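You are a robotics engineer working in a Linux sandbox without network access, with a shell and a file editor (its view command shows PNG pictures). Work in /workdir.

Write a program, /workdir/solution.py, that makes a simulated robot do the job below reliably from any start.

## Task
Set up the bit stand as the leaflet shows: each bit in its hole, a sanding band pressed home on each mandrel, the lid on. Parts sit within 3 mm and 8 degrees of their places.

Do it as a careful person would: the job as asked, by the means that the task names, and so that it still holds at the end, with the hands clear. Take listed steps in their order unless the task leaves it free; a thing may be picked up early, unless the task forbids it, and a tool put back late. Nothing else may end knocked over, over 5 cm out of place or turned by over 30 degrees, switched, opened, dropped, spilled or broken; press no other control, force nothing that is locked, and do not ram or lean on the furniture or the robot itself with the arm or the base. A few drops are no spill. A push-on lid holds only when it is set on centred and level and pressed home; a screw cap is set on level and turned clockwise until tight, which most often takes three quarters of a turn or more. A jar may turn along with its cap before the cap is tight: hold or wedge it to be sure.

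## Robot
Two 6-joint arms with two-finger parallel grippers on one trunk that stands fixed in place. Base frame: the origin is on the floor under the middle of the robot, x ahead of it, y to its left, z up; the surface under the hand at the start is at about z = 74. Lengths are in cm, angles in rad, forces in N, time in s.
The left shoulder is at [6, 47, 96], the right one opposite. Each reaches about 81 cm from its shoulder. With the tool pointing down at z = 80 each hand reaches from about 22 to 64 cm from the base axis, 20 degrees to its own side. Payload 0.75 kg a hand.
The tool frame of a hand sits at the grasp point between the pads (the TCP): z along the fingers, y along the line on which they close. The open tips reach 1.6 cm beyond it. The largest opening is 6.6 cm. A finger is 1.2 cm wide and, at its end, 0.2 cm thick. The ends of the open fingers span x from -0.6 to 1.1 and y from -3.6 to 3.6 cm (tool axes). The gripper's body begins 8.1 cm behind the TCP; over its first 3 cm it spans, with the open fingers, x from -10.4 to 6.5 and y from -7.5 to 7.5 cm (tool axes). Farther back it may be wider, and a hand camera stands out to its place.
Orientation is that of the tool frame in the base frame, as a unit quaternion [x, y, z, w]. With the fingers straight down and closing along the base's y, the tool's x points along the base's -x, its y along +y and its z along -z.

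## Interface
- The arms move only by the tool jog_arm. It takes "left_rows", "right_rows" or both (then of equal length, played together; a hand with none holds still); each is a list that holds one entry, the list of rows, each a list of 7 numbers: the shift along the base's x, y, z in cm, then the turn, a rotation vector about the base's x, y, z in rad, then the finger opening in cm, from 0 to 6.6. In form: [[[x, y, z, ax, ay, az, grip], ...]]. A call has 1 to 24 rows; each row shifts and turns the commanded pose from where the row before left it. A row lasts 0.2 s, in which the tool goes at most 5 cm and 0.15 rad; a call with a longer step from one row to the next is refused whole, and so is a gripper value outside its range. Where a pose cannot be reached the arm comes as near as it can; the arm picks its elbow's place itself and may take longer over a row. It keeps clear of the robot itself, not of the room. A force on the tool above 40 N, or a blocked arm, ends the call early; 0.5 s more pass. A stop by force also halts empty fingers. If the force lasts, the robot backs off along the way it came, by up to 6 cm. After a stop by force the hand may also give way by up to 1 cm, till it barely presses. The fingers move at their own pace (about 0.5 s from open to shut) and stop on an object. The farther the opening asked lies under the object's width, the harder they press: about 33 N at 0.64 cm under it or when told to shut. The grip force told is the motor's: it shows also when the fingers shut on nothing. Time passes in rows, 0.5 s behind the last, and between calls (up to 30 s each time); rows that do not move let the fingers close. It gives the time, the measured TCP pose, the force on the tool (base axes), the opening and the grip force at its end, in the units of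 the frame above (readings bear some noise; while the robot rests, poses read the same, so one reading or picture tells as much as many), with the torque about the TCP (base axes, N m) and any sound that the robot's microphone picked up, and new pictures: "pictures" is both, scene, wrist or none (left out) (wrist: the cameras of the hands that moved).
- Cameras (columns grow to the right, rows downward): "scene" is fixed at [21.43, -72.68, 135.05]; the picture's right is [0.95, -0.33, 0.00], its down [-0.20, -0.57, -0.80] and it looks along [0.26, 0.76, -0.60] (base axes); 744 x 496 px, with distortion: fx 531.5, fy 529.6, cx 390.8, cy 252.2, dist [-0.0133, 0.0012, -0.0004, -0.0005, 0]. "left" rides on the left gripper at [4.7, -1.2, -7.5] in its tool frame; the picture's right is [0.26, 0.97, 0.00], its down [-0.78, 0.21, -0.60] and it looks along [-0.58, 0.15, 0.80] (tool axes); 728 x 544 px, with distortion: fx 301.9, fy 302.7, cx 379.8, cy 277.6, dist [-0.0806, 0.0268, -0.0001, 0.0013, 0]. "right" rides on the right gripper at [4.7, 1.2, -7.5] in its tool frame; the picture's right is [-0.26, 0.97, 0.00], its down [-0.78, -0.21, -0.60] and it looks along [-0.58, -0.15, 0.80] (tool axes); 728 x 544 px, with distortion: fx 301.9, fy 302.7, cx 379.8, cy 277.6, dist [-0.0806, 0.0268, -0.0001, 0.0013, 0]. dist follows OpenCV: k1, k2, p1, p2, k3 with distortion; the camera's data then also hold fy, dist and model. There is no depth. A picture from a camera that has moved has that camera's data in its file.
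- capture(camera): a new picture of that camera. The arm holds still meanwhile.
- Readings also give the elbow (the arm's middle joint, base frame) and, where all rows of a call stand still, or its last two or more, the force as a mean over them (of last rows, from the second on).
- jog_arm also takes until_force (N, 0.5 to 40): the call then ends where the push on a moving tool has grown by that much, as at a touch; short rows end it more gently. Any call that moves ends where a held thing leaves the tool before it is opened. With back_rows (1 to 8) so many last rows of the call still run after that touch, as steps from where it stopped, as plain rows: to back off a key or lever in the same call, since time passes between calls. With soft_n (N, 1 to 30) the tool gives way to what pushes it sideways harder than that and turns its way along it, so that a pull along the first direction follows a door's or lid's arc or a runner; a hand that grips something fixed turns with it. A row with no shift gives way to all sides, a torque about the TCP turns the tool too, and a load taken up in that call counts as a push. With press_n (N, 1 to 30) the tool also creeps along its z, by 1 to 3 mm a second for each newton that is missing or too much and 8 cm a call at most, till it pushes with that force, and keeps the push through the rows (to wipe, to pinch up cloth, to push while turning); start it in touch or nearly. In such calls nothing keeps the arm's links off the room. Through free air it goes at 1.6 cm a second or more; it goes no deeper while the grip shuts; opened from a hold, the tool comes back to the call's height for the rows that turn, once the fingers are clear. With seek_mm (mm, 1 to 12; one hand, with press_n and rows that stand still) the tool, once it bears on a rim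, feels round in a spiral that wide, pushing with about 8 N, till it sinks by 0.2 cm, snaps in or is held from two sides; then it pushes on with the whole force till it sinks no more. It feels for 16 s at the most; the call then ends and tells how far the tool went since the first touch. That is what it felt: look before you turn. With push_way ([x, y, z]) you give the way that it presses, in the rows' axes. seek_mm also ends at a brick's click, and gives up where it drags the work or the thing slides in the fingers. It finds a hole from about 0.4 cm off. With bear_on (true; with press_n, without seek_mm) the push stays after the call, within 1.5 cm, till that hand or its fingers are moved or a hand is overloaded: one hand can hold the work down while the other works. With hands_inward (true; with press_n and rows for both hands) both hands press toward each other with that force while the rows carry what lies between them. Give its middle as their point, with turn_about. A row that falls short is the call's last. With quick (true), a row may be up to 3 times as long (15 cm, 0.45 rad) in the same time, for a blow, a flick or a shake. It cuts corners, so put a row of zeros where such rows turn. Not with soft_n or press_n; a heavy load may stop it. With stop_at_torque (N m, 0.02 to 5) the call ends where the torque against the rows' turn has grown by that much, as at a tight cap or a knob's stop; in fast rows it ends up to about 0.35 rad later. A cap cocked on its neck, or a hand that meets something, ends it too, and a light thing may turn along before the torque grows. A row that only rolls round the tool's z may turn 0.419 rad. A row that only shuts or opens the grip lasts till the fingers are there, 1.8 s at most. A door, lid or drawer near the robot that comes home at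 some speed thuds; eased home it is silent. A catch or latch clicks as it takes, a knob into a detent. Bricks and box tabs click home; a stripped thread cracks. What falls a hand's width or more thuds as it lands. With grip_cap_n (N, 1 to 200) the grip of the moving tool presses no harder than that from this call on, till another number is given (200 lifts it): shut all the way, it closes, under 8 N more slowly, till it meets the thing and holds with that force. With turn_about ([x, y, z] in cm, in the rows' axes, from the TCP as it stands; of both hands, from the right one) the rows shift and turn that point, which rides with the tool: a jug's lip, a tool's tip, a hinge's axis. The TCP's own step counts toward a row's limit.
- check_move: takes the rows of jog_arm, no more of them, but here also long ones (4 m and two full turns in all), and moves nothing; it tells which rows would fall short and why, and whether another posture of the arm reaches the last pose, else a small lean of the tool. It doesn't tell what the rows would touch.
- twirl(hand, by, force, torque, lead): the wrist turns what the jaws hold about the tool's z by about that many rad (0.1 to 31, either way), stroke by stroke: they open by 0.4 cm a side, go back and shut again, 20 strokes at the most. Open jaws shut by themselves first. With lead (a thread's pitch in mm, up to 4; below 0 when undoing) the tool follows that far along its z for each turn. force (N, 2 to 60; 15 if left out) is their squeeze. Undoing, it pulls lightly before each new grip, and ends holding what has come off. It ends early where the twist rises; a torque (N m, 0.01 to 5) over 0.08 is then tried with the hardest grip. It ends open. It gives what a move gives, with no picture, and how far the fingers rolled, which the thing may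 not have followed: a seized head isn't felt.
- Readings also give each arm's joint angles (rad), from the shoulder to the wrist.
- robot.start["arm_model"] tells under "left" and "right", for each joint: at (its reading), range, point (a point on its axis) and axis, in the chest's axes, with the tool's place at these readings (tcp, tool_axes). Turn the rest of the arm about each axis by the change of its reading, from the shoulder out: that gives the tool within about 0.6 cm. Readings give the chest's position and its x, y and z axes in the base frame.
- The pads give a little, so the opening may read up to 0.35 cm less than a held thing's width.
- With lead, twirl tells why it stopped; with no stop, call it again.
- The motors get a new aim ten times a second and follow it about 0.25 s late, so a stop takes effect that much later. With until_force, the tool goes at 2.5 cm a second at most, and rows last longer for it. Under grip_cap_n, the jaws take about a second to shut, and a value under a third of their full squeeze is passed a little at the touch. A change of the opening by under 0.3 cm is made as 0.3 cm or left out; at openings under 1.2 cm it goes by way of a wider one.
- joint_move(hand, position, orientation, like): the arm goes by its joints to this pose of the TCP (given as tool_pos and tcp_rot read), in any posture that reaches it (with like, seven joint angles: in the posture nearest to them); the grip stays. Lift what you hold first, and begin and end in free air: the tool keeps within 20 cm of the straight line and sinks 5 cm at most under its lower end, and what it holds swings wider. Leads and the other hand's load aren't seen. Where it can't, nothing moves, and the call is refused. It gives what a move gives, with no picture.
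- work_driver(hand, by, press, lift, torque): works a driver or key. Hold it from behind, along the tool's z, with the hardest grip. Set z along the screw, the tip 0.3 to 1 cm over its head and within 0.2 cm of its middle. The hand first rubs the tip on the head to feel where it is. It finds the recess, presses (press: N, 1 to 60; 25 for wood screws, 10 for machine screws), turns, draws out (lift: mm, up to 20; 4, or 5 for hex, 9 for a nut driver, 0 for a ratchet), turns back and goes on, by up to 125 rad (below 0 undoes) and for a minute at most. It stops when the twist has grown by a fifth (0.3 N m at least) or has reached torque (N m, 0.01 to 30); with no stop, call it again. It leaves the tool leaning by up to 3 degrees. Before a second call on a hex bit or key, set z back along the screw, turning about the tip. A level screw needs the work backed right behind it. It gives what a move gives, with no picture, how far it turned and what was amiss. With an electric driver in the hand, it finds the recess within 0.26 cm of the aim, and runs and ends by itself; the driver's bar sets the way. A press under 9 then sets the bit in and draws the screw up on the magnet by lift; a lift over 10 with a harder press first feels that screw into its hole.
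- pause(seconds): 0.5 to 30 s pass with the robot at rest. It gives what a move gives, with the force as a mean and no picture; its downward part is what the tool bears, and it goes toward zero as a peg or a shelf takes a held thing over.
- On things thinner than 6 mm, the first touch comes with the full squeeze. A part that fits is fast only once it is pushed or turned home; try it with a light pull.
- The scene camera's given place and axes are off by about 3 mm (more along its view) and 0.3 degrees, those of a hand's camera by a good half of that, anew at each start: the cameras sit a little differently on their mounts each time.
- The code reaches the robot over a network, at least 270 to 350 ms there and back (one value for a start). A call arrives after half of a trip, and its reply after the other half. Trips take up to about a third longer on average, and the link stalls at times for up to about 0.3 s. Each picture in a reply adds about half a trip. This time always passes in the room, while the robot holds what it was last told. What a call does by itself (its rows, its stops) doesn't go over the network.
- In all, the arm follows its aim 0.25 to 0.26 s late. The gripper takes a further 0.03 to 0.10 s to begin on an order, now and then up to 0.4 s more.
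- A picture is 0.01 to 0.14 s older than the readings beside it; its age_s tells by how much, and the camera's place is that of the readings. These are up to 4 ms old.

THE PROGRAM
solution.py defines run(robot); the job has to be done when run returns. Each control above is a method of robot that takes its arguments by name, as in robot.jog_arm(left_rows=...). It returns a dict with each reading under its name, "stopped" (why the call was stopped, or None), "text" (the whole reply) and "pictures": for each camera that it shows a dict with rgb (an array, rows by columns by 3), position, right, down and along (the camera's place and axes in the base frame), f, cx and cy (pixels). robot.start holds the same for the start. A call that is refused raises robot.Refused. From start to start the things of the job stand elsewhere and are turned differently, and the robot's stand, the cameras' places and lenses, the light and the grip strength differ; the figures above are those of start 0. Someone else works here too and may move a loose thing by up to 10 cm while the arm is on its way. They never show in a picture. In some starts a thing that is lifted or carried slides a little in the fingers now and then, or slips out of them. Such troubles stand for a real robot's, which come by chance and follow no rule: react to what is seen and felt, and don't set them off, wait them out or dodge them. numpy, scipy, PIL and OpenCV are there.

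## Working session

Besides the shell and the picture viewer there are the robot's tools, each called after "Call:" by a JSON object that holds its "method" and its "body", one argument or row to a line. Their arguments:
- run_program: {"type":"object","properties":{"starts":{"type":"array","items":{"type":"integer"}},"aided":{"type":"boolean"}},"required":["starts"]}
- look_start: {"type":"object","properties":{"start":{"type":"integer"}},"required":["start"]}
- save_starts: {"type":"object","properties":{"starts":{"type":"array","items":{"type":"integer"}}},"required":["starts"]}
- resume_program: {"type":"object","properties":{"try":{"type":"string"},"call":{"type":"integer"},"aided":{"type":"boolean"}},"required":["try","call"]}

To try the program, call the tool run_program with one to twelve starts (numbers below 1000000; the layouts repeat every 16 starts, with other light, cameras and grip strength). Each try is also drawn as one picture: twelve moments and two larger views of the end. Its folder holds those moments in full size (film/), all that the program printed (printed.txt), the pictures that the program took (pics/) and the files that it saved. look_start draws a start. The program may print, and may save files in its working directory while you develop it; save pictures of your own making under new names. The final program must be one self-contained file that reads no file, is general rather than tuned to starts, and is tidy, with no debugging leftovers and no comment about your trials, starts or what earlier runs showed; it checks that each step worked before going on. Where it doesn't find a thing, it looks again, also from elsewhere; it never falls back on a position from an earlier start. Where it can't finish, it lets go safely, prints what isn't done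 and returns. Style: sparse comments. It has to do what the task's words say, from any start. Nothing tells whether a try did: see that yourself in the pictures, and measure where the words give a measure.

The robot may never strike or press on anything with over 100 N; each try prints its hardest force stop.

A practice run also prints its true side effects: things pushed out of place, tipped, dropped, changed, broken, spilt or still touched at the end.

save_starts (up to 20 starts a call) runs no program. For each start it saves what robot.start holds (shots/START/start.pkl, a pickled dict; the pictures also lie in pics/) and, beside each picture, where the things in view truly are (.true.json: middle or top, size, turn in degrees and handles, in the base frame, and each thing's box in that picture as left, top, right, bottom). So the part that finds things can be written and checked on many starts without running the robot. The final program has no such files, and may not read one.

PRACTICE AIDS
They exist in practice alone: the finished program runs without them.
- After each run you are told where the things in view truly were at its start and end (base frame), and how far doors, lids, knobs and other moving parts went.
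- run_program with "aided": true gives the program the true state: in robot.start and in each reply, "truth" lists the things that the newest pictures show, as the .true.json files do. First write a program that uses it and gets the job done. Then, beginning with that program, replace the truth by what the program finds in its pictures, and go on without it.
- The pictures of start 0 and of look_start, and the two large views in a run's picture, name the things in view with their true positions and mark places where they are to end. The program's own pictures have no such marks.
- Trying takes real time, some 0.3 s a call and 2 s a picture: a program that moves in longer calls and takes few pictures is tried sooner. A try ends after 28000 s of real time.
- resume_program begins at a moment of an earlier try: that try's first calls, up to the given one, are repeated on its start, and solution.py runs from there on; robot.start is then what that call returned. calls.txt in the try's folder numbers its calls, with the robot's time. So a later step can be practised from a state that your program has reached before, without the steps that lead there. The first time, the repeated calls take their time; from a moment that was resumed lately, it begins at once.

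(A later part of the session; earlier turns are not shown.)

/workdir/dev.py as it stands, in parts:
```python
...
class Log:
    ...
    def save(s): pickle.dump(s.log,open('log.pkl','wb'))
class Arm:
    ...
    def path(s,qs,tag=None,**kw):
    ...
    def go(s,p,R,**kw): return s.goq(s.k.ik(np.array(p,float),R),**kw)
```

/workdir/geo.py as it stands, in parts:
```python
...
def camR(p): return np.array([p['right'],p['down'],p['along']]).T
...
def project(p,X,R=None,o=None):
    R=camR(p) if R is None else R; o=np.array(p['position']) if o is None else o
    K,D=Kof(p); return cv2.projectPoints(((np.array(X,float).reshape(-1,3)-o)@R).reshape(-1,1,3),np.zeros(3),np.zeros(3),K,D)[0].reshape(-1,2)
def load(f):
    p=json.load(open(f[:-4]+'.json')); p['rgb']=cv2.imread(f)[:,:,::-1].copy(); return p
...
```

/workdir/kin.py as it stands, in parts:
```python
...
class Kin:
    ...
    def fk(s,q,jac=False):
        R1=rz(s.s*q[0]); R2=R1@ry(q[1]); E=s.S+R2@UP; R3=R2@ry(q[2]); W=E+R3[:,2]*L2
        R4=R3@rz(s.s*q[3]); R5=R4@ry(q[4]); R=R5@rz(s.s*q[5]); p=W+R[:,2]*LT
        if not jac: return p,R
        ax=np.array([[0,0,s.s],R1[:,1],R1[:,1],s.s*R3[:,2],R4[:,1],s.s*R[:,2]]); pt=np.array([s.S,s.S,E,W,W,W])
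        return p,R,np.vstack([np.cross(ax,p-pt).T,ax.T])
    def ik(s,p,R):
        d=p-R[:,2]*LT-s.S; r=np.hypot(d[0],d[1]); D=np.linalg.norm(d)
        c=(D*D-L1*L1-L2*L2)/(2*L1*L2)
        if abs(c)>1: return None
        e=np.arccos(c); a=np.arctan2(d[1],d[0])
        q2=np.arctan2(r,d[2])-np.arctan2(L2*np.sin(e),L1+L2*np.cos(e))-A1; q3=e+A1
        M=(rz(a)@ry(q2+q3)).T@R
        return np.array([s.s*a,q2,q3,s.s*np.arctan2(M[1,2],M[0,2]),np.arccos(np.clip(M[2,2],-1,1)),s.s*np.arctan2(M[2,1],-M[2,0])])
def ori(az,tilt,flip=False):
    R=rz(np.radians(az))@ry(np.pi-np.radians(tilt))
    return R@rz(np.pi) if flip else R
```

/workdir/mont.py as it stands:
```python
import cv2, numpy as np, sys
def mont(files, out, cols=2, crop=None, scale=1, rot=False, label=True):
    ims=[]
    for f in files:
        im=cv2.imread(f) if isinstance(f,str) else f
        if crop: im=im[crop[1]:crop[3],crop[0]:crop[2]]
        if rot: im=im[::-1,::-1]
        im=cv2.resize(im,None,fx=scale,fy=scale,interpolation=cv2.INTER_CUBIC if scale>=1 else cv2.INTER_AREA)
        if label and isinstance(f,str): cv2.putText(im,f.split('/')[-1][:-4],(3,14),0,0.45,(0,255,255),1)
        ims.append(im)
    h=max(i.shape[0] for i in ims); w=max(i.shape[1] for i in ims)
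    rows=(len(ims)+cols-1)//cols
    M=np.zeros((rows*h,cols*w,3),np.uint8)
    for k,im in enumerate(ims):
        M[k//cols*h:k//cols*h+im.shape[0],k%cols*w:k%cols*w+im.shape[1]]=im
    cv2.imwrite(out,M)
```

```bash
cd /workdir; head -36 runs/006_start13/printed.txt
```

```text
above cmd [ 0.  0. 80.] pos [-0.8  4.4 75.1] dq [-5.4  5.7 -1.7  7.4 24.4 -9.7] F [-3.0, 3.7, 1.1] [0.1, 0.14, -0.01]
arrive cmd [-0.  0.  0.] pos [-1.3  2.4  2.2] dq [-1.4 -6.7  0.8  3.  22.2 -6.5] F [1.2, -0.9, 3.2] [0.07, 0.11, 0.0]
dither cmd [-0.  0.  0.] pos [-2.5  3.7 -4.5] dq [ -1.4   3.3   2.8   8.   20.2 -18.5] F [-3.2, 3.1, 0.3] [-0.02, 0.07, -0.01]
dither cmd [-0.  0.  0.] pos [-2.7  3.6 -6.9] dq [ 0.6  6.3  2.8  4.  16.2 -7.5] F [2.4, -4.1, -0.2] [0.16, 0.06, -0.06]
dither cmd [-0.  0.  0.] pos [-3.4  5.5 -8.5] dq [ -1.4   6.3   5.8   6.   20.2 -14.5] F [2.0, -1.5, -0.9] [0.08, 0.08, 0.02]
step0 cmd [-0.5 -0.   0. ] pos [-3.2  5.6 -8.4] dq [ -2.2   7.2   4.1   5.   21.  -14. ] F [0.4, -0.6, 0.1] [0.03, 0.04, 0.01]
step0 cmd [-1. -0.  0.] pos [-3.2  5.5 -8.3] dq [ -3.    8.1   2.3   5.9  21.9 -15.6] F [0.8, -0.7, -0.2] [0.02, 0.04, 0.0]
step0 cmd [-1.5 -0.   0. ] pos [-3.5  5.2 -8.2] dq [ -1.8   9.    0.5   5.9  22.8 -14.2] F [1.3, -1.9, -0.2] [0.04, 0.07, 0.03]
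step0 cmd [-2. -0.  0.] pos [-3.6  5.2 -8.1] dq [ -2.6   9.9  -1.2   6.9  23.6 -15.7] F [1.5, -2.7, -0.4] [0.05, 0.11, 0.01]
step0 cmd [-2.5 -0.   0. ] pos [-4.1  4.7 -8. ] dq [ -2.4   9.8  -3.    5.9  24.5 -14.3] F [2.1, -1.1, -1.2] [0.07, 0.04, 0.02]
step0 cmd [-3. -0.  0.] pos [-5.   4.3 -8.1] dq [ -1.2  10.7  -2.7   4.9  23.3 -13.9] F [4.5, -4.2, -1.1] [0.09, 0.12, 0.01]
step0 cmd [-3.5 -0.   0. ] pos [-5.   4.3 -8.4] dq [ -2.   11.6  -2.4   3.9  21.1 -13.5] F [3.8, -5.1, -0.3] [0.12, 0.12, -0.01]
step0 cmd [-4. -0.  0.] pos [-6.   5.3 -9.9] dq [ -2.9  12.5   0.8   5.   22.  -13. ] F [4.3, -5.7, -1.8] [0.12, 0.08, 0.02]
step1 cmd [-4.  -0.5  0. ] pos [ -6.9   4.6 -10. ] dq [ -1.4  11.2   3.3   4.6  20.8 -13.1] F [1.0, 0.9, 0.1] [-0.05, 0.01, 0.01]
step1 cmd [-4. -1.  0.] pos [-6.9  4.5 -9.8] dq [ -2.   10.    5.7   5.3  19.6 -14.2] F [-1.5, 3.2, -0.6] [-0.12, -0.07, 0.03]
step1 cmd [-4.  -1.5  0. ] pos [-6.8  3.5 -8.8] dq [ -0.6   8.7   5.2   3.9  19.4 -11.2] F [-1.6, 3.2, -1.3] [-0.09, 0.01, 0.02]
step1 cmd [-4. -2.  0.] pos [-6.8  3.4 -8.6] dq [ -1.1   7.5   7.6   4.6  18.2 -12.3] F [-0.1, 1.2, -0.1] [-0.03, 0.0, 0.03]
step1 cmd [-4.  -2.5  0. ] pos [-7.8  2.7 -8.5] dq [ -0.7   6.2   8.1   3.2  16.9 -10.3] F [-2.2, 3.5, -0.2] [-0.13, -0.04, -0.01]
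step1 cmd [-4. -3.  0.] pos [-7.8  2.7 -8.3] dq [ -1.3   5.   10.6   3.9  17.7 -11.4] F [-2.8, 3.7, -0.8] [-0.11, -0.1, 0.01]
step1 cmd [-4.  -3.5  0. ] pos [-7.7  2.5 -8.1] dq [ -1.8   3.7  13.1   4.5  16.5 -12.4] F [-2.3, 4.3, -0.2] [-0.12, -0.04, -0.02]
step1 cmd [-4. -4.  0.] pos [-7.1  1.8 -6.6] dq [ -2.4   2.4  10.5   5.2  17.3 -13.4] F [-2.9, 5.2, 0.2] [-0.14, -0.09, 0.06]
step2 cmd [-4.  -4.  -0.5] pos [-6.5 -0.1 -4.4] dq [-0.4  1.5  3.4  3.2 20.3 -9.5] F [-4.8, 5.6, 1.0] [-0.16, -0.06, 0.0]
step2 cmd [-4. -4. -1.] pos [-6.4 -0.3 -4.3] dq [-0.4  0.6  3.2  3.2 22.4 -9.5] F [-1.4, 2.1, 1.4] [0.01, 0.04, 0.0]
step2 cmd [-4.  -4.  -1.5] pos [-6.4 -0.4 -4.3] dq [-0.4 -0.3  3.1  3.3 22.5 -9.6] F [-2.4, 2.8, 1.1] [0.05, 0.04, 0.0]
step2 cmd [-4. -4. -2.] pos [-6.4 -0.4 -4.4] dq [-0.4 -1.2  0.9  3.3 23.5 -9.6] F [-0.8, 1.6, 0.8] [0.05, 0.05, -0.03]
step2 cmd [-4.  -4.  -2.5] pos [-6.4 -0.4 -4.4] dq [-0.4 -2.1  0.8  3.4 24.6 -9.7] F [-1.1, 0.9, 1.2] [0.08, 0.02, -0.02]
step2 cmd [-4. -4. -3.] pos [-6.4 -0.4 -4.5] dq [-0.4 -3.   0.6  3.4 25.6 -9.7] F [-1.5, 0.7, 1.2] [0.04, 0.04, 0.02]
step2 cmd [-4.  -4.  -3.5] pos [-6.3 -0.5 -4.5] dq [-0.4 -3.9  0.5  3.4 26.7 -9.8] F [-1.6, 0.7, 1.3] [0.15, 0.08, 0.01]
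step2 cmd [-4. -4. -4.] pos [-6.3 -0.7 -4.5] dq [ -0.4  -3.8   0.3   3.5  25.7 -11.8] F [0.0, 0.6, 0.9] [0.15, 0.06, -0.02]
low cmd [ -0.   0. -40.] pos [ -2.    1.1 -36. ] dq [  0.6  -8.7  -5.8   9.1  34.8 -13.8] F [0.6, -0.7, 2.2] [0.11, 0.06, 0.01]
down cmd [ -0.   0. -45.] pos [ -2.2   1.3 -42.6] dq [  0.6  -6.9  -4.9   9.3  33.2 -13.9] F [-0.2, 0.6, 0.9] [0.13, 0.06, -0.01]
down cmd [ -0.   0. -50.] pos [ -2.    1.2 -46.6] dq [  0.6  -8.4  -3.7   9.5  30.4 -14.1] F [0.5, -0.3, 2.3] [0.14, 0.12, 0.03]
down cmd [ -0.  -0. -55.] pos [ -2.3   1.6 -53.4] dq [  0.6  -5.9  -1.2  10.7  25.5 -14.3] F [0.2, 1.2, 2.9] [0.14, 0.07, -0.01]
down cmd [ -0.  -0. -60.] pos [ -2.2   1.5 -57.3] dq [  0.6  -9.6   0.5  10.9  22.4 -14.5] F [0.4, -0.7, 2.6] [0.18, 0.04, -0.02]
down cmd [ -0.  -0. -65.] pos [ -2.5   1.8 -61.3] dq [  0.6 -13.5   6.6  11.1  20.2 -14.7] F [0.7, -0.2, 2.2] [0.12, 0.11, 0.02]
down cmd [ -0.  -0. -70.] pos [ -2.3   1.8 -63. ] dq [  0.6 -20.4   9.   11.3  23.8 -14.9] F [-5.0, 6.5, 11.0] [0.26, 0.15, 0.01]
```

```bash
cd /workdir; sed -n 36,42p runs/006_start13/printed.txt | cut -c1-170; cat > t5.py <<'EOF'
from geo import *
k=Kin('left')
for run,lo,hi in [('006_start13',2,39),('004_start3',3,117)]:
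    log=pickle.load(open(f'runs/{run}/log.pkl','rb'))
    D=[];T=[];W=[];JJ=[]
    for n,kw,r,tag in log[lo:hi+1]:
        if r['stopped']: break
        q=np.delete(r['left_joint angles'],2); p,R,J=k.fk(q,True); J[:3]/=100
        w=np.r_[r['left_contact_force'],r['left_ft_torque']]
        D.append(tag[1]-q); T.append(-J.T@w); W.append(w); JJ.append(J)
    D=np.array(D);T=np.array(T)
    np.set_printoptions(precision=2,suppress=True)
    for j in range(6):
        A=np.c_[D,np.ones(len(D))]; c=np.linalg.lstsq(A,T[:,j],rcond=None)[0]
        print(run,j,c,np.std(A@c-T[:,j]).round(2),np.std(T[:,j]).round(2))
    print((D[-6:]*1000).round(0),T[-6:])
EOF
python3 t5.py
```

```text
down cmd [ -0.  -0. -70.] pos [ -2.3   1.8 -63. ] dq [  0.6 -20.4   9.   11.3  23.8 -14.9] F [-5.0, 6.5, 11.0] [0.26, 0.15, 0.01]
down cmd [ -0.  -0. -75.] pos [ -1.5   0.7 -62.9] dq [  0.6 -29.5  11.7  15.5  22.2 -19.2] F [-7.9, 11.1, 18.7] [0.35, 0.2, -0.06]
down cmd [ -0.  -0. -80.] pos [ -1.3   0.5 -63. ] dq [  0.6 -40.8  14.7  15.7  28.4 -19.4] F [-14.6, 19.3, 25.4] [0.4, 0.21, -0.02]
STOP stopped in row 1 (left hand): the force on the tool passed its limit at 40 N (the readings are from after the stop); the commanded pose is now the measured one
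down cmd [ -0.  -0. -85.] pos [ -1.7  -1.3 -62.8] dq [  1.6 -51.1  18.   11.9  31.5 -15.6] F [1.4, -1.9, 0.3] [0.04, 0.06, 0.01]
down cmd [ -0.  -0. -90.] pos [ -0.4  -1.4 -62.3] dq [  0.6 -62.6  21.6  11.1  32.4 -15.9] F [-0.8, 1.4, 2.0] [0.11, 0.12, 0.02]
down cmd [ -0.  -0. -95.] pos [  0.   -1.7 -63.1] dq [  0.6 -72.3  25.5  11.4  34.1 -16.1] F [-5.4, 7.2, 9.0] [0.19, 0.12, 0.06]
006_start13 0 [-53.54 -32.01 -23.12 -55.46 -19.07  -7.21  -0.61] 0.3 0.34
006_start13 1 [333.16 210.6   47.03  -5.57  92.57 130.15   0.96] 0.87 2.26
006_start13 2 [-15.24  62.33 231.8  -24.49 175.91  85.41   3.45] 0.76 1.02
006_start13 3 [-15.25  -2.68  -1.85  -8.17  -0.99  -1.11  -0.05] 0.05 0.05
006_start13 4 [-83.32  -2.83 115.15  -5.61  81.51  36.78   1.6 ] 0.37 0.56
006_start13 5 [-4.67  1.98  2.5  -1.    3.2  -1.26  0.09] 0.02 0.03
[[ -1.   6.   1. -11. -26.  14.]
 [ -1.  10.  -1. -11. -22.  15.]
 [ -1.  13.  -7. -11. -20.  15.]
 [ -1.  20.  -9. -11. -24.  15.]
 [ -1.  30. -12. -15. -22.  19.]
 [ -1.  41. -15. -16. -28.  19.]] [[ 0.52  1.46  0.56  0.09  0.01  0.02]
 [-0.07  1.58  1.01  0.06  0.24  0.06]
 [ 0.3   1.3   0.8   0.    0.17 -0.03]
 [-0.16  4.78  0.63 -0.   -0.51  0.01]
 [-0.03  8.32  1.3   0.07 -0.67  0.07]
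 [-0.4  10.26 -0.11  0.02 -1.75  0.05]]
004_start3 0 [-25.33 -10.63   0.73   9.39   8.46  11.82  -0.09] 0.3 0.31
004_start3 1 [-7.53 52.7  71.41 -0.47 36.29  9.3   1.  ] 0.37 0.59
004_start3 2 [-23.3  -38.15 120.1    9.27 114.86  25.5    1.15] 0.59 0.91
004_start3 3 [10.53  1.28  5.48  6.08  2.23  4.59  0.07] 0.06 0.06
004_start3 4 [-14.9  -34.37  60.95   6.69  66.13  12.58   0.58] 0.28 0.51
004_start3 5 [11.7   1.94  4.74  3.59  0.93  2.28  0.07] 0.04 0.05
[[  5.  -2. -20. -36.   6.  37.]
 [  5.  -2. -20. -31.   3.  25.]
 [  5.  -2. -20. -31.   3.  22.]
 [  5.  -2. -20. -31.   3.  30.]
 [  5.  -2. -20. -31.   3.  33.]
 [  5.  -2. -18. -31.   3.  33.]] [[ 0.28  0.05  0.29  0.01  0.09 -0.02]
 [-0.86 -0.7  -1.04 -0.18 -0.44 -0.05]
 [-0.33 -0.43 -0.74 -0.09 -0.3  -0.03]
 [ 0.54  0.33 -0.05  0.02 -0.15 -0.06]
 [ 0.01  0.36  0.22  0.06  0.06  0.05]
 [ 0.19 -0.2  -0.01  0.07  0.03  0.04]]
```

```bash
cd /workdir; cat > t5.py <<'EOF'
from geo import *
from scipy.optimize import least_squares
k=Kin('left')
for run,lo,hi in [('006_start13',2,39),('004_start3',3,117)]:
    log=pickle.load(open(f'runs/{run}/log.pkl','rb'))
    D=[];W=[];JJ=[]
    for n,kw,r,tag in log[lo:hi+1]:
        if r['stopped']: break
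        q=np.delete(r['left_joint angles'],2); p,R,J=k.fk(q,True); J[:3]/=100
        w=np.r_[r['left_contact_force'],r['left_ft_torque']]
        D.append(tag[1]-q); W.append(w); JJ.append(J)
    D=np.array(D);W=np.array(W)
    def pred(x):
        K=np.exp(x[:6]); tau=K*(D-x[6:12]/1000); lam=np.diag([np.exp(x[12])]*3+[np.exp(x[13])]*3)
        return np.array([-np.linalg.solve(J@J.T+lam,J@t) for J,t in zip(JJ,tau)])
    x0=np.r_[np.log([43,265,227,10,37,10]),D[:20].mean(0)*1000,-8,0]
    r=least_squares(lambda x:np.r_[((pred(x)-W)/[.5,.5,.5,.03,.03,.03]).ravel(),(x-x0)*0.1],x0)
    print(run,np.exp(r.x[:6]),r.x[6:12],np.exp(r.x[12:]),(pred(r.x)-W).std(0),W.std(0))
    print(np.c_[pred(r.x),W][-7:])
EOF
python3 t5.py
```

```text
006_start13 [ 73.14 234.4  432.54   0.25 263.85  11.37] [ -0.38  -3.46  -4.1   -4.56 -16.83  15.81] [0.04 9.81] [1.76 2.13 2.2  0.11 0.06 0.02] [3.38 4.4  5.23 0.12 0.07 0.02]
[[ -0.28   0.35   5.2    0.17   0.12   0.     0.5   -0.3    2.3    0.14   0.12   0.03]
 [ -0.23   0.28   3.94   0.11   0.08   0.     0.2    1.2    2.9    0.14   0.07  -0.01]
 [ -0.99   1.33   5.1    0.07   0.05   0.     0.4   -0.7    2.6    0.18   0.04  -0.02]
 [ -3.85   5.33   6.87   0.04   0.03   0.     0.7   -0.2    2.2    0.12   0.11   0.02]
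 [ -6.39   8.86  10.09   0.08   0.06   0.    -5.     6.5   11.     0.26   0.15   0.01]
 [ -8.52  11.85  13.54   0.06   0.04  -0.    -7.9   11.1   18.7    0.35   0.2   -0.06]
 [-12.31  17.13  18.65   0.13   0.09  -0.   -14.6   19.3   25.4    0.4    0.21  -0.02]]
004_start3 [  8.08 103.06 115.05  72.73 162.51  79.09] [ 10.89  -0.59 -22.27 -25.92  10.01  27.31] [ 0.   33.34] [1.52 1.38 0.82 0.08 0.08 0.03] [2.55 2.27 1.14 0.08 0.08 0.03]
[[-1.09  0.79  0.31  0.01  0.01 -0.01 -2.8   2.   -1.   -0.07 -0.09 -0.02]
 [-0.36 -0.02 -0.05  0.    0.01 -0.01  1.3  -0.6   0.    0.07  0.13  0.  ]
 [-1.11  0.76  0.31  0.    0.02  0.01 -3.1   0.9  -0.7  -0.11 -0.08  0.04]
 [-1.11  0.76  0.31 -0.    0.02  0.02 -2.1   1.2  -0.4  -0.13 -0.08  0.01]
 [-1.1   0.77  0.31  0.01  0.02  0.   -0.1   1.2   0.9   0.04  0.1   0.04]
 [-1.1   0.78  0.31  0.01  0.01 -0.    0.1   0.    0.6   0.05 -0.02 -0.03]
 [-0.61  0.32  0.19  0.01  0.01 -0.    0.6  -0.1  -0.4   0.04 -0.01 -0.02]]
```

```bash
cd /workdir; cat > t6.py <<'EOF'
from geo import *
from mont import *
ims=[]
for s in [0,1,2,3]:
  d=pickle.load(open(f'shots/{s}/start.pkl','rb'))
  for h in ['left','right']:
    p=d['pictures'][h]; R=Rot.from_quat(d[h+'_tcp_rot']).as_matrix(); t=np.array(d[h+'_tool_pos'])
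    if s<2: print(h,(p['position']-t)@R,(R.T@camR(p)).T.round(4).tolist())
    X=np.array([[x,y,z] for y in(-3.3,3.3) for x,z in((-.6,1.6),(.6,1.6),(-.6,0),(.6,0))])
    u=project(p,X@R.T+t)
    im=(255*(p['rgb'][:,:,::-1]/255.)**0.6).astype(np.uint8)
    big=cv2.resize(im,None,fx=4,fy=4,interpolation=cv2.INTER_CUBIC)
    for a in u: cv2.circle(big,tuple(((a+.5)*4-.5).round().astype(int).tolist()),3,(0,0,255),-1)
    if s<2:
      for k in (0,4):
        c=(u[k]*4).astype(int); ims.append(big[c[1]-60:c[1]+300,c[0]-180:c[0]+180])
mont(ims,'v/a.png',cols=4)
EOF
python3 t6.py
```

```text
left [ 4.72 -1.26 -7.43] [[0.257, 0.9664, -0.0005], [-0.7749, 0.2058, -0.5976], [-0.5774, 0.154, 0.8018]]
right [ 4.74  1.25 -7.67] [[-0.2551, 0.9669, -0.0016], [-0.7754, -0.2055, -0.5971], [-0.5777, -0.1511, 0.8022]]
left [ 4.71 -1.22 -7.47] [[0.2551, 0.9669, -0.0006], [-0.7758, 0.2044, -0.5969], [-0.5771, 0.1528, 0.8024]]
right [ 4.71  1.29 -7.62] [[-0.2565, 0.9665, 0.0013], [-0.7755, -0.2051, -0.5972], [-0.577, -0.1541, 0.8021]]
```

View /workdir/v/a.png

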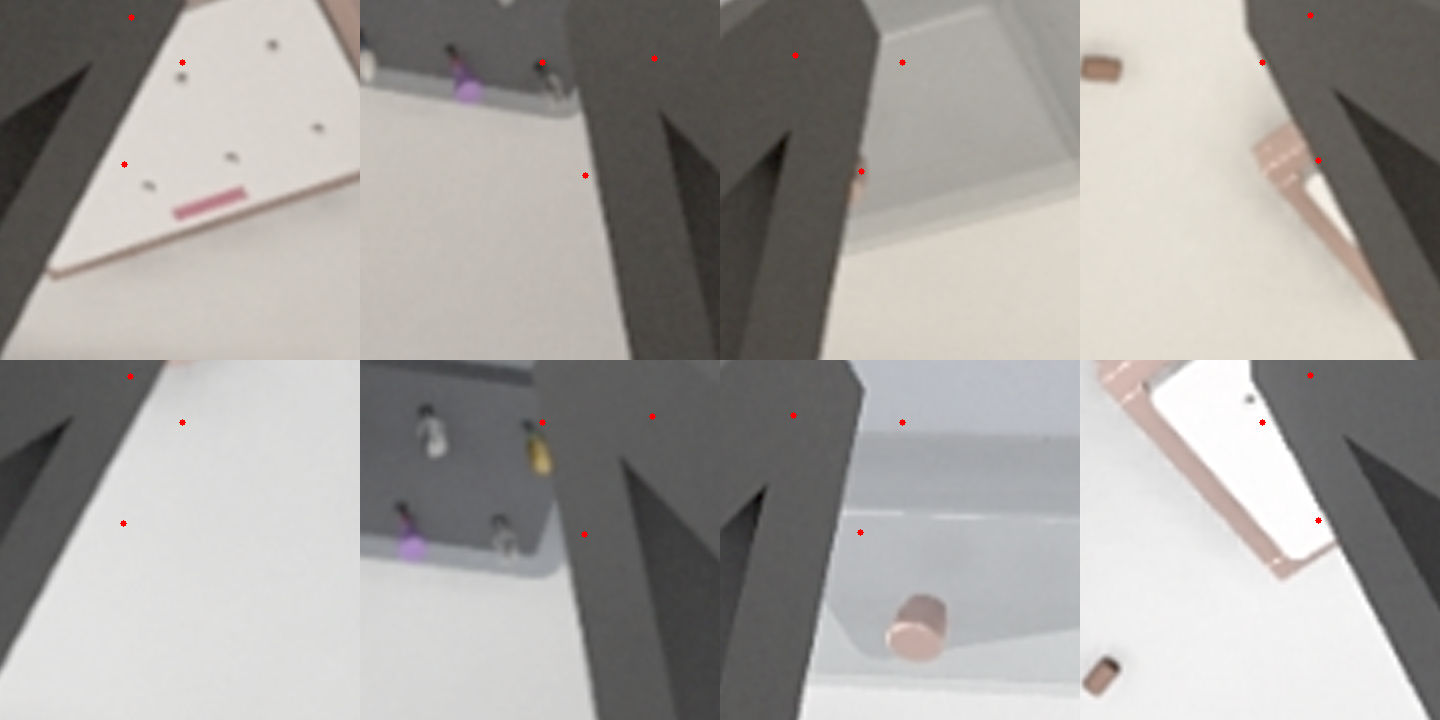

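```bash
cd /workdir; cat > solution.py <<'EOF'
import sys; sys.path.append('/workdir')
from dev import *
np.set_printoptions(precision=1,suppress=True,linewidth=200)
def run(robot):
    robot=Log(robot)
    L=Arm(robot,'left'); Rr=Arm(robot,'right')
    L.R=ori(0,0); Rr.R=ori(0,0)
    W=dict(pictures='wrist')
    Rr.go([30,-30,92],ori(0,0)); L.go([30,25,92],ori(0,0))
    for g in (6.6,5,3.5,2,1.2,0.6,0):
        for A in (L,Rr):
            A.grip=g; A.path([A.qc]*5,**W); print(g,A.r[A.h+'_grip_width'],A.r[A.h+'_grasp_force'])
    L.grip=Rr.grip=6.6
    L.go([50,27,88],ori(-15,33),**W)
    L.go([50,27,83],ori(-15,33),**W)
    L.go([44,23,83],ori(-15,45))
    L.go([43.5,23,80],ori(-15,45),**W)
    L.grip=2
    L.go([44.5,31,80],ori(-15,45),**W)
    L.go([44.5,31,86],ori(-15,35))
    L.go([47.1,25,86],ori(-25,35))
    L.go([47.1,25,81],ori(-25,35),**W)
    L.go([47.1,25,90],ori(-25,35))
    L.go([30,30,96],ori(0,0))
    Rr.go([47.4,-9.2,92],ori(40,30),**W)
    Rr.go([47.4,-9.2,78],ori(40,40),**W)
    Rr.go([47.4,-9.2,90],ori(40,40))
    Rr.go([50,-31,92],ori(0,0),**W)
    Rr.go([53,-31,86],ori(0,0),**W)
    Rr.go([49.9,-31,83],ori(0,0),**W)
    Rr.go([49.9,-31,84],ori(15,30),**W)
    Rr.go([42,-31,84],ori(15,30),**W)
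    robot.save()
EOF
```

```text
(no output)
```

Call:
{"method": "run_program", "body": {
  "starts": [0],
  "aided": true
}}

```text
start 0: the program ran to its end; ended at 81 s after 34 calls; force stops 0; side effects: none; picture: runs/007_start0/film.png
truly, at the start (base frame, cm): bit stand base middle [51.6, 4.8, 75.3], turned 120.0 degrees; ceramic flame bit middle [51.1, 24.9, 77.1], turned -92.0 degrees; carbide barrel bit middle [47.3, 32.2, 77.0], turned -92.0 degrees; silicone polisher bit middle [46.9, 21.5, 77.2], turned -92.0 degrees; nylon brush bit middle [51.1, 28.5, 77.1], turned -92.0 degrees; band mandrel middle [47.2, 28.6, 77.0], turned -92.0 degrees; band mandrel middle [47.1, 25.0, 77.0], turned -92.0 degrees; band mandrel middle [51.3, 32.1, 77.0], turned -92.0 degrees; band mandrel middle [50.9, 21.3, 77.0], turned -92.0 degrees; bit stand lid middle [49.9, -31.1, 77.7], turned -84.0 degrees; brown sanding band middle [47.4, -9.2, 74.4], turned -19.0 degrees; yellow sanding band middle [56.0, -18.5, 74.4], turned 22.0 degrees; pink sanding band middle [39.5, -38.1, 75.2], turned 148.0 degrees; blue sanding band middle [63.1, -10.9, 74.4], turned -5.0 degrees; bit board middle [49.1, 26.8, 75.2], turned -92.0 degrees; band board middle [46.9, -31.4, 74.6], turned -84.0 degrees
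truly, at the end (base frame, cm): bit stand base middle [51.6, 4.8, 75.3], turned 120.0 degrees; ceramic flame bit middle [51.1, 24.9, 77.1], turned -92.0 degrees; carbide barrel bit middle [47.3, 32.2, 77.0], turned -92.0 degrees; silicone polisher bit middle [46.9, 21.5, 77.2], turned -92.0 degrees; nylon brush bit middle [51.1, 28.5, 77.1], turned -92.0 degrees; band mandrel middle [47.2, 28.6, 77.0], turned -92.0 degrees; band mandrel middle [47.1, 25.0, 77.0], turned -92.0 degrees; band mandrel middle [51.3, 32.1, 77.0], turned -92.0 degrees; band mandrel middle [50.9, 21.3, 77.0], turned -92.0 degrees; bit stand lid middle [49.9, -31.1, 77.7], turned -84.0 degrees; brown sanding band middle [47.4, -9.2, 74.4], turned -19.0 degrees; yellow sanding band middle [56.0, -18.5, 74.4], turned 22.0 degrees; pink sanding band middle [39.5, -38.1, 75.2], turned 148.0 degrees; blue sanding band middle [63.1, -10.9, 74.4], turned -5.0 degrees; band board middle [46.9, -31.4, 74.6], turned -84.0 degrees; bit board middle [49.1, 26.8, 75.2], turned -92.0 degrees
6.6 6.59 0.0
6.6 6.59 0.0
5 5.0 0.0
5 5.0 0.1
3.5 3.51 0.2
3.5 3.51 0.0
2 2.0 0.1
2 2.0 0.2
1.2 1.19 0.0
1.2 1.19 0.1
0.6 0.59 0.0
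0.6 0.59 0.0
0 0.0 26.1
0 0.0 26.0
```

```bash
cd /workdir; python3 -c "
from mont import *
import glob
f=sorted(glob.glob('runs/007_start0/pics/*left.png')); g=sorted(glob.glob('runs/007_start0/pics/*right.png'))
print(f,g)
ims=[(255*(cv2.imread(x)/255.)**0.6).astype(np.uint8) for x in [f[1],f[4],f[5],f[7]]]
mont(ims,'v/a.png',crop=(250,160,520,300),scale=2.7)
mont(f[9:13],'v/b.png',crop=(100,0,650,400),scale=1.3)
mont(g[9:15],'v/c.png',crop=(0,0,728,400),scale=0.8,cols=3)
"
```

```text
['runs/007_start0/pics/000_left.png', 'runs/007_start0/pics/004_left.png', 'runs/007_start0/pics/006_left.png', 'runs/007_start0/pics/009_left.png', 'runs/007_start0/pics/012_left.png', 'runs/007_start0/pics/014_left.png', 'runs/007_start0/pics/017_left.png', 'runs/007_start0/pics/020_left.png', 'runs/007_start0/pics/022_left.png', 'runs/007_start0/pics/024_left.png', 'runs/007_start0/pics/027_left.png', 'runs/007_start0/pics/028_left.png', 'runs/007_start0/pics/032_left.png'] ['runs/007_start0/pics/000_right.png', 'runs/007_start0/pics/005_right.png', 'runs/007_start0/pics/008_right.png', 'runs/007_start0/pics/010_right.png', 'runs/007_start0/pics/013_right.png', 'runs/007_start0/pics/016_right.png', 'runs/007_start0/pics/018_right.png', 'runs/007_start0/pics/021_right.png', 'runs/007_start0/pics/036_right.png', 'runs/007_start0/pics/038_right.png', 'runs/007_start0/pics/041_right.png', 'runs/007_start0/pics/042_right.png', 'runs/007_start0/pics/043_right.png', 'runs/007_start0/pics/045_right.png', 'runs/007_start0/pics/046_right.png']
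```

View /workdir/v/a.png

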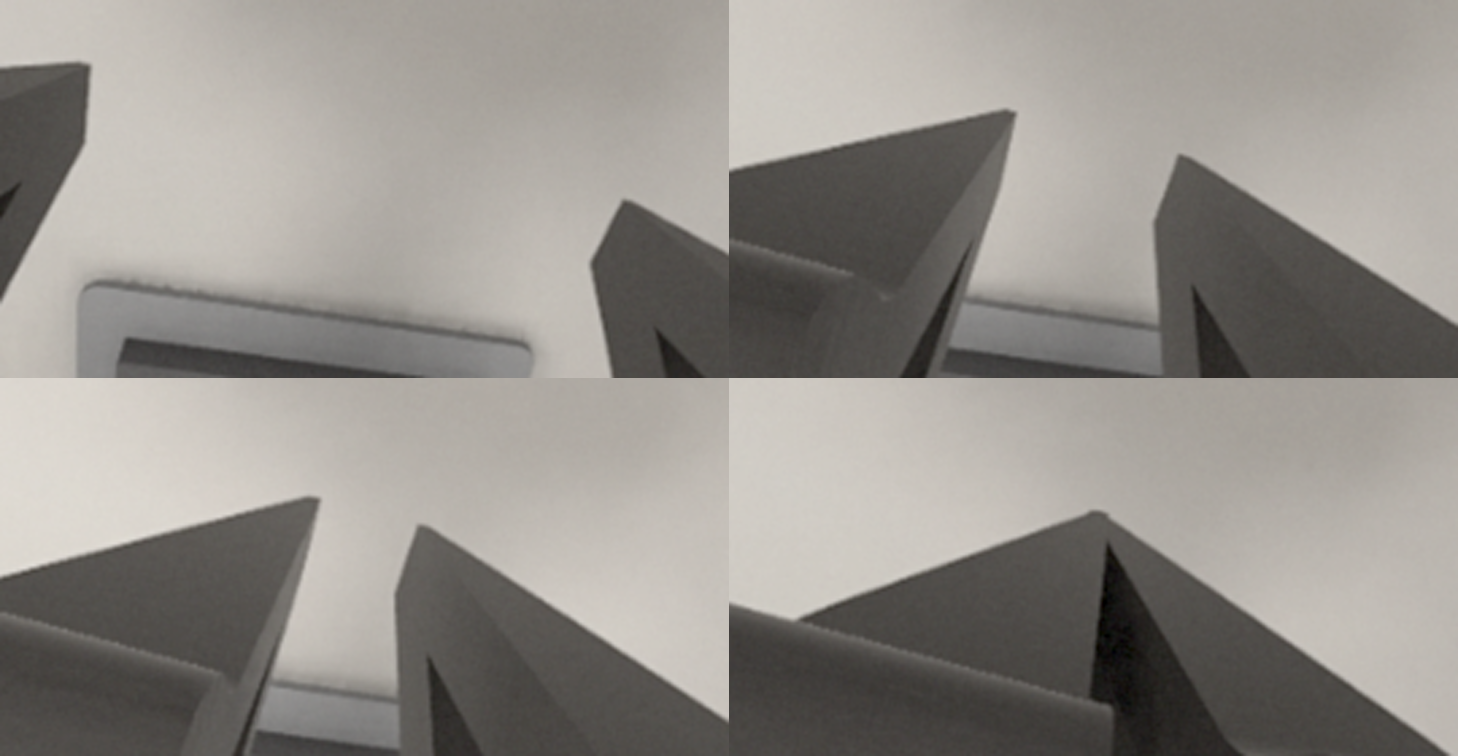

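View /workdir/v/b.png

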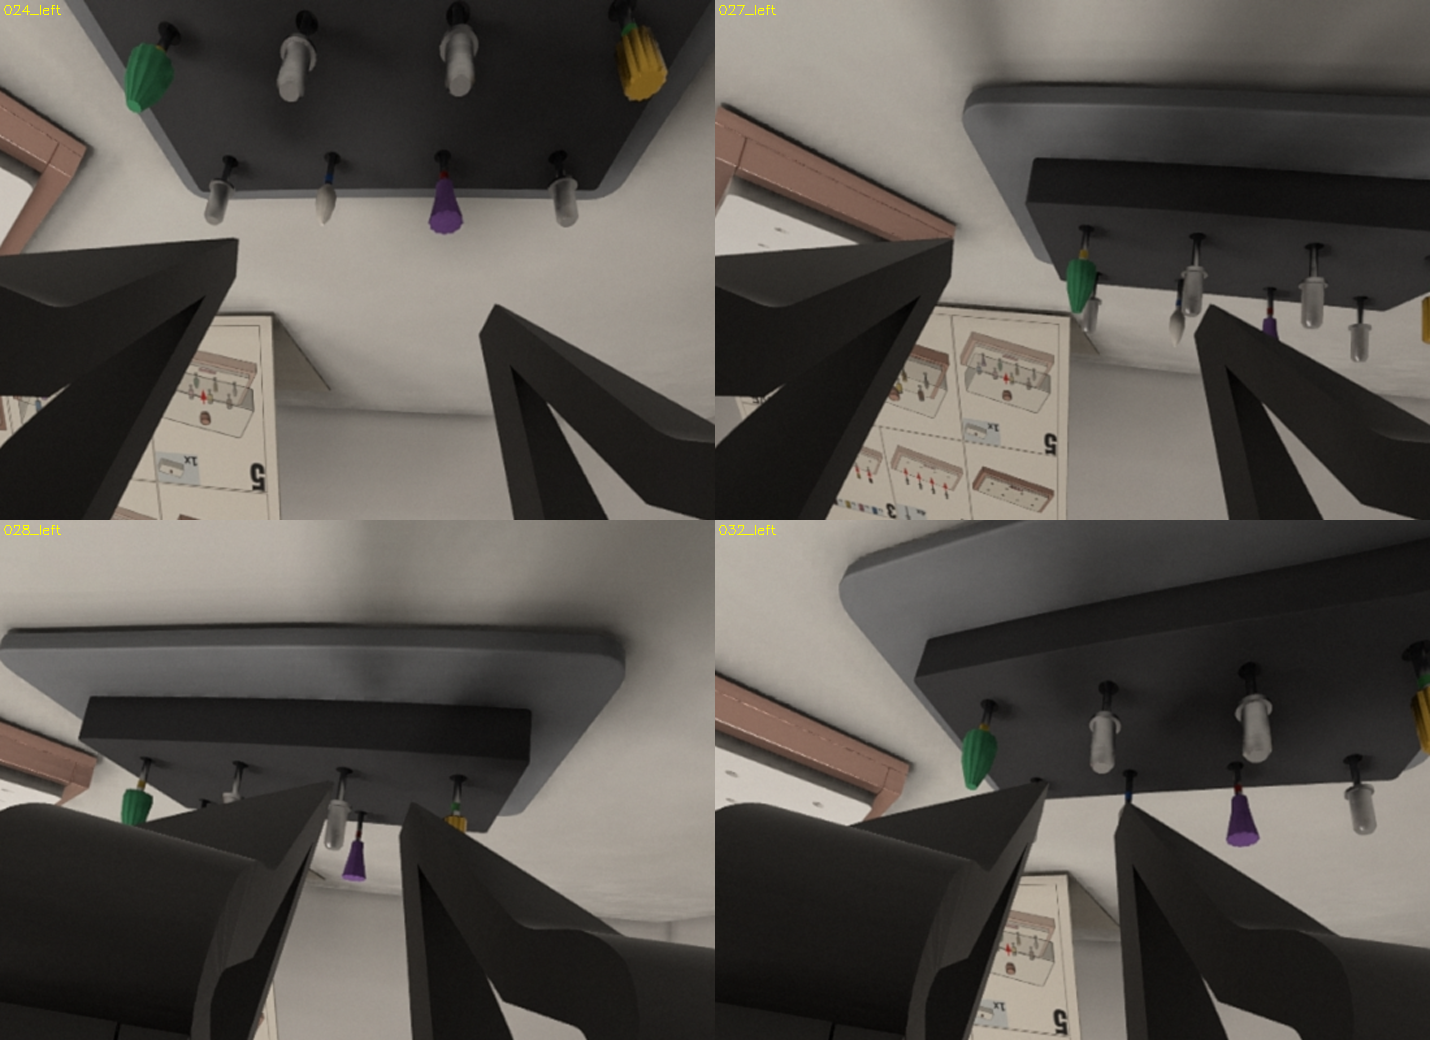

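View /workdir/v/c.png

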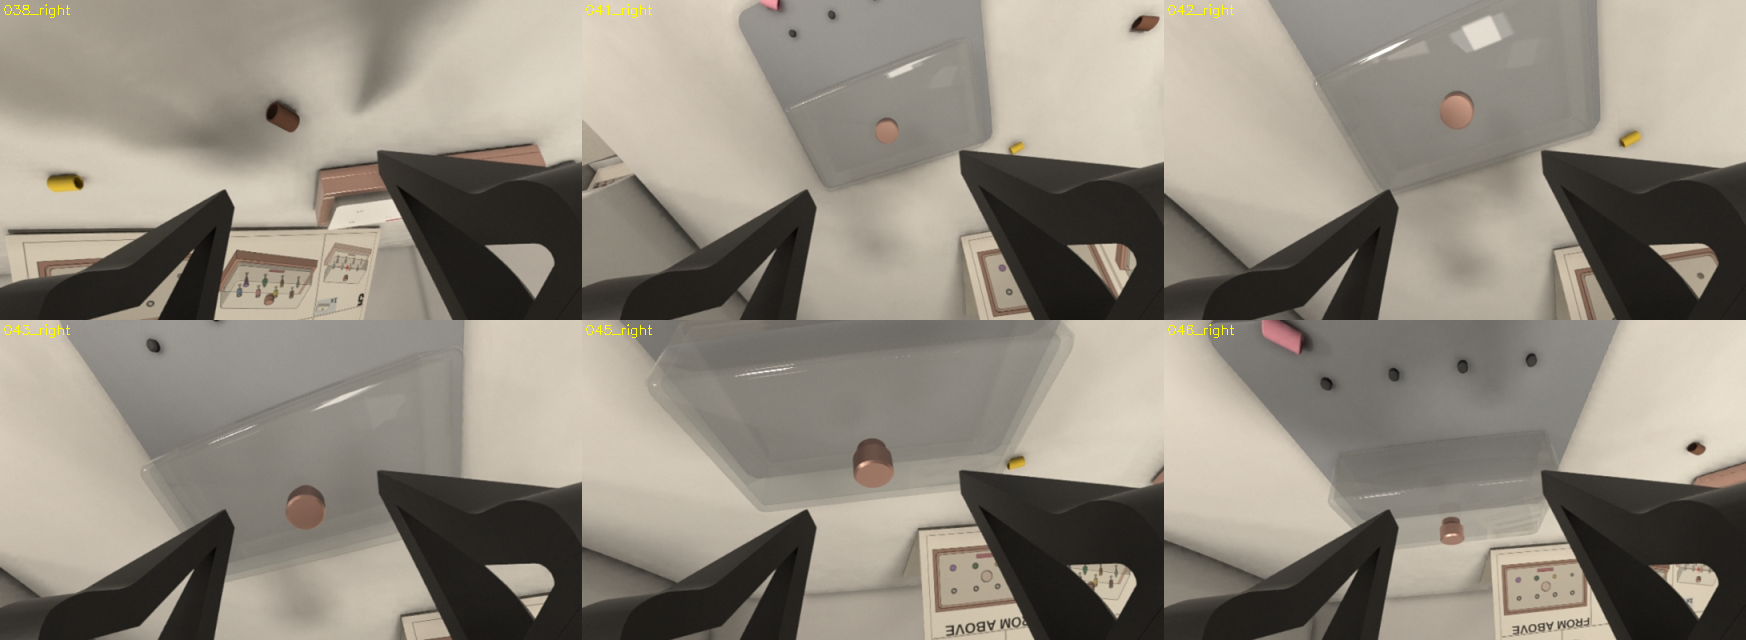

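```bash
cd /workdir
cat > solution.py <<'EOF'
import sys; sys.path.append('/workdir')
from dev import *
np.set_printoptions(precision=1,suppress=True,linewidth=200)
def run(robot):
    robot=Log(robot)
    L=Arm(robot,'left'); Rr=Arm(robot,'right')
    L.R=ori(0,0); Rr.R=ori(0,0)
    Rr.go([30,-30,100],ori(0,0))
    rng=np.random.default_rng(0)
    pos=lambda:np.array(L.r['left_tool_pos'])
    for P,O in ((np.array([46,0,84.]),ori(-54,33)),(np.array([48,0,85.]),ori(-25,45,True))):
        L.go(P+[0,0,8],O)
        L.go(P,O); print('arrive',(pos()-P)*10,(L.q()-L.qc)*1000,L.qc)
        for mode in 'ABC':
          for t in range(4):
            T=P+rng.uniform(-.3,.3,3); hist=[]; last=np.zeros(3); boost=np.ones(3)
            for it in range(9):
                e=T-pos(); hist.append((e*10).round(1).tolist())
                if np.hypot(*e[:2])<0.03 and abs(e[2])<0.08: break
                if mode=='A': L.go(L.p+e,O)
                elif mode=='B':
                    p,R,J=L.k.fk(L.qc,True); dq=np.linalg.solve(J,np.r_[e,0,0,0])
                    s=np.sign(dq[:3])*(np.abs(J[:3,:3]*dq[:3]).max(0)>0.025)
                    kick=np.where((s!=0)&(s!=last),s*np.array([.003,.012,.005]),0); last=np.where(s!=0,s,last)
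                    A=(J@np.linalg.inv(J))
                    W=L.k.fk(L.qc,True)[2].copy(); W[:3,:3]=np.cross(W[3:,:3].T,-R[:,2]*LT).T+W[:3,:3]
                    L.go(L.p+e*0.8+W[:3,:3]@kick,O)
                else:
                    c=L.p+e; u=np.array([-0.5,0.2,0.8])
                    L.path([L.k.ik(c+u*f,O) for f in (1.2,1.2,.8,.4,0)])
            print(mode,len(hist)-1,hist)
        L.go(P+[0,0,8],O)
    robot.save()
EOF
```

```text
(no output)
```

Call:
{"method": "run_program", "body": {
  "starts": [13]
}}

```text
start 13: the program ran to its end; ended at 297 s after 216 calls; force stops 0; side effects: none; picture: runs/008_start13/film.png
truly, at the start (base frame, cm): bit stand base middle [48.9, 5.2, 75.3], turned 37.0 degrees; ceramic flame bit middle [54.2, 25.0, 77.1], turned -86.0 degrees; silicone polisher bit middle [50.4, 21.1, 77.2], turned -86.0 degrees; nylon brush bit middle [53.8, 28.6, 77.1], turned -86.0 degrees; band mandrel middle [49.9, 28.3, 77.0], turned -86.0 degrees; band mandrel middle [50.2, 24.7, 77.0], turned -86.0 degrees; band mandrel middle [53.6, 32.2, 77.0], turned -86.0 degrees; band mandrel middle [54.5, 21.4, 77.0], turned -86.0 degrees; bit stand lid middle [55.2, -33.1, 77.7], turned 103.0 degrees; brown sanding band middle [50.2, -7.3, 74.4], turned 3.0 degrees; yellow sanding band middle [33.1, -17.6, 74.4], turned 8.0 degrees; pink sanding band middle [60.4, -8.5, 74.4], turned 17.0 degrees; blue sanding band middle [36.5, -36.0, 74.4], turned -180.0 degrees; bit board middle [52.0, 26.6, 75.2], turned -86.0 degrees; band board middle [52.7, -27.9, 74.6], turned -94.0 degrees
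truly, at the end (base frame, cm): bit stand base middle [48.9, 5.2, 75.3], turned 37.0 degrees; ceramic flame bit middle [54.2, 25.0, 77.1], turned -86.0 degrees; silicone polisher bit middle [50.4, 21.1, 77.2], turned -86.0 degrees; nylon brush bit middle [53.8, 28.6, 77.1], turned -86.0 degrees; band mandrel middle [49.9, 28.3, 77.0], turned -86.0 degrees; band mandrel middle [50.2, 24.7, 77.0], turned -86.0 degrees; band mandrel middle [53.6, 32.2, 77.0], turned -86.0 degrees; band mandrel middle [54.5, 21.4, 77.0], turned -86.0 degrees; bit stand lid middle [55.2, -33.1, 77.7], turned 103.0 degrees; brown sanding band middle [50.2, -7.3, 74.4], turned 3.0 degrees; yellow sanding band middle [33.1, -17.6, 74.4], turned 8.0 degrees; pink sanding band middle [60.4, -8.5, 74.4], turned 17.0 degrees; blue sanding band middle [36.5, -36.0, 74.4], turned -180.0 degrees; bit stand leaflet middle [75.1, 4.3, 87.3], turned -84.0 degrees; bit board middle [52.0, 26.6, 75.2], turned -86.0 degrees; band board middle [52.7, -27.9, 74.6], turned -94.0 degrees
, -0.1], [-0.8, -0.7, 0.0], [-0.7, 1.1, -0.7], [2.1, -1.4, 3.7], [-1.9, 1.3, -3.1], [1.0, 0.5, -1.3], [-0.2, -2.1, 0.4]]
C 8 [[-3.1, 0.7, -3.9], [1.3, -1.4, 1.8], [-0.9, 0.7, -0.6], [0.5, -1.1, 0.9], [0.4, -0.3, 0.1], [-1.7, 1.6, -2.1], [1.3, -1.5, 1.3], [1.5, 0.7, -0.8], [-0.4, 1.5, -0.1]]
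C 8 [[0.0, 0.1, 3.1], [-0.3, -0.3, -0.7], [-0.9, 0.3, -0.8], [0.6, -1.7, 0.7], [-0.9, 1.9, -1.2], [1.3, -0.2, 1.8], [-1.8, 0.5, -1.9], [2.6, -1.0, 3.2], [-0.2, 0.2, -1.7]]
arrive [-0.5  1.1  3.8] [  1.   -6.5  -9.3  39.2  22.3 -46. ] [ 1.   0.7  1.4 -0.9  0.5 -2. ]
A 8 [[0.4, 1.2, -1.2], [1.0, 0.7, 0.9], [1.2, 0.7, 1.2], [0.6, -0.3, 1.9], [0.0, -1.1, 2.5], [0.6, -1.4, 3.2], [0.3, -1.1, 1.9], [0.1, -0.8, 1.2], [-0.5, -0.4, 0.1]]
A 8 [[-1.4, -2.1, -3.8], [0.5, 0.7, -4.7], [0.1, 0.5, -1.5], [-0.4, 1.2, -2.3], [-0.7, 1.7, -2.7], [0.0, 0.6, 0.0], [0.4, 0.0, 1.2], [-0.1, -0.7, 1.5], [0.2, -0.8, 1.9]]
A 8 [[2.2, -2.5, 3.1], [0.8, -1.1, -0.6], [-0.4, 0.3, -2.9], [-0.8, 0.2, -0.4], [-0.7, 0.3, 0.1], [-1.4, 0.2, -0.3], [-1.0, 0.6, -0.2], [0.1, 0.4, 1.1], [0.6, -0.1, 2.4]]
A 8 [[3.0, -0.7, 4.4], [3.0, -1.2, 4.3], [-0.5, 0.3, -1.6], [-0.9, 0.3, -2.1], [-1.6, 0.5, -2.7], [-1.3, -0.0, -1.5], [-0.6, -1.1, 0.9], [0.4, -0.4, 1.1], [0.9, -0.6, 1.6]]
B 8 [[-4.1, 3.4, 1.6], [-0.2, 1.8, 4.7], [0.9, 1.1, 0.9], [0.9, -0.1, 0.5], [-0.1, -0.9, 0.3], [-0.3, -0.8, 0.0], [-0.1, -0.6, -0.4], [0.0, -0.3, -0.8], [0.3, -0.1, -1.3]]
B 8 [[1.3, 0.7, -6.1], [0.0, 2.4, -0.2], [-0.7, 1.4, 0.3], [-0.3, 0.2, 1.9], [-0.2, -0.1, 2.2], [0.6, -0.6, 2.7], [1.1, -1.1, 3.0], [1.0, -1.3, 2.3], [-0.6, 0.7, -1.1]]
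B 8 [[-0.2, -3.7, 0.9], [-1.5, -1.4, -3.4], [-0.1, 0.6, -4.2], [-1.2, 1.9, -5.7], [-0.7, 1.0, -3.2], [-0.2, 0.3, 0.4], [1.4, -1.2, 3.3], [2.1, -1.8, 3.5], [-0.8, 1.5, -1.5]]
B 8 [[1.5, 1.8, -4.0], [-1.6, -1.2, -1.9], [-0.7, -0.6, 0.3], [-0.0, -0.2, 0.8], [1.7, -1.8, 3.1], [-0.2, 0.8, -0.3], [-0.0, 1.0, -0.1], [-0.4, 0.5, 0.1], [-0.3, 0.4, 0.2]]
C 8 [[-2.7, -0.0, 0.6], [2.4, -2.7, -4.2], [0.1, -0.7, 0.7], [-0.5, 1.5, -1.5], [0.9, -1.3, 0.9], [-0.8, -0.3, 0.2], [0.9, 0.1, -0.2], [0.2, 0.9, 0.1], [-0.4, -0.6, -0.1]]
C 2 [[1.2, 0.1, 3.5], [-0.5, 0.3, -1.0], [0.3, 0.1, 0.2]]
C 8 [[-2.0, 4.0, -1.6], [-0.1, 0.5, 1.2], [0.7, -1.2, 0.2], [0.3, 1.5, -0.2], [-0.4, -1.6, 2.6], [0.8, 1.1, -2.0], [-1.6, 0.2, -1.1], [1.6, -1.4, 1.9], [-1.5, 2.1, -2.8]]
C 8 [[1.0, -2.8, 6.6], [-0.9, -1.6, -1.3], [0.2, 2.4, -1.9], [0.0, -0.9, 0.7], [0.2, -0.5, -0.9], [-0.8, -0.6, 1.1], [-1.4, 1.0, -0.6], [1.9, 0.4, -0.2], [0.5, -0.4, -0.1]]
```

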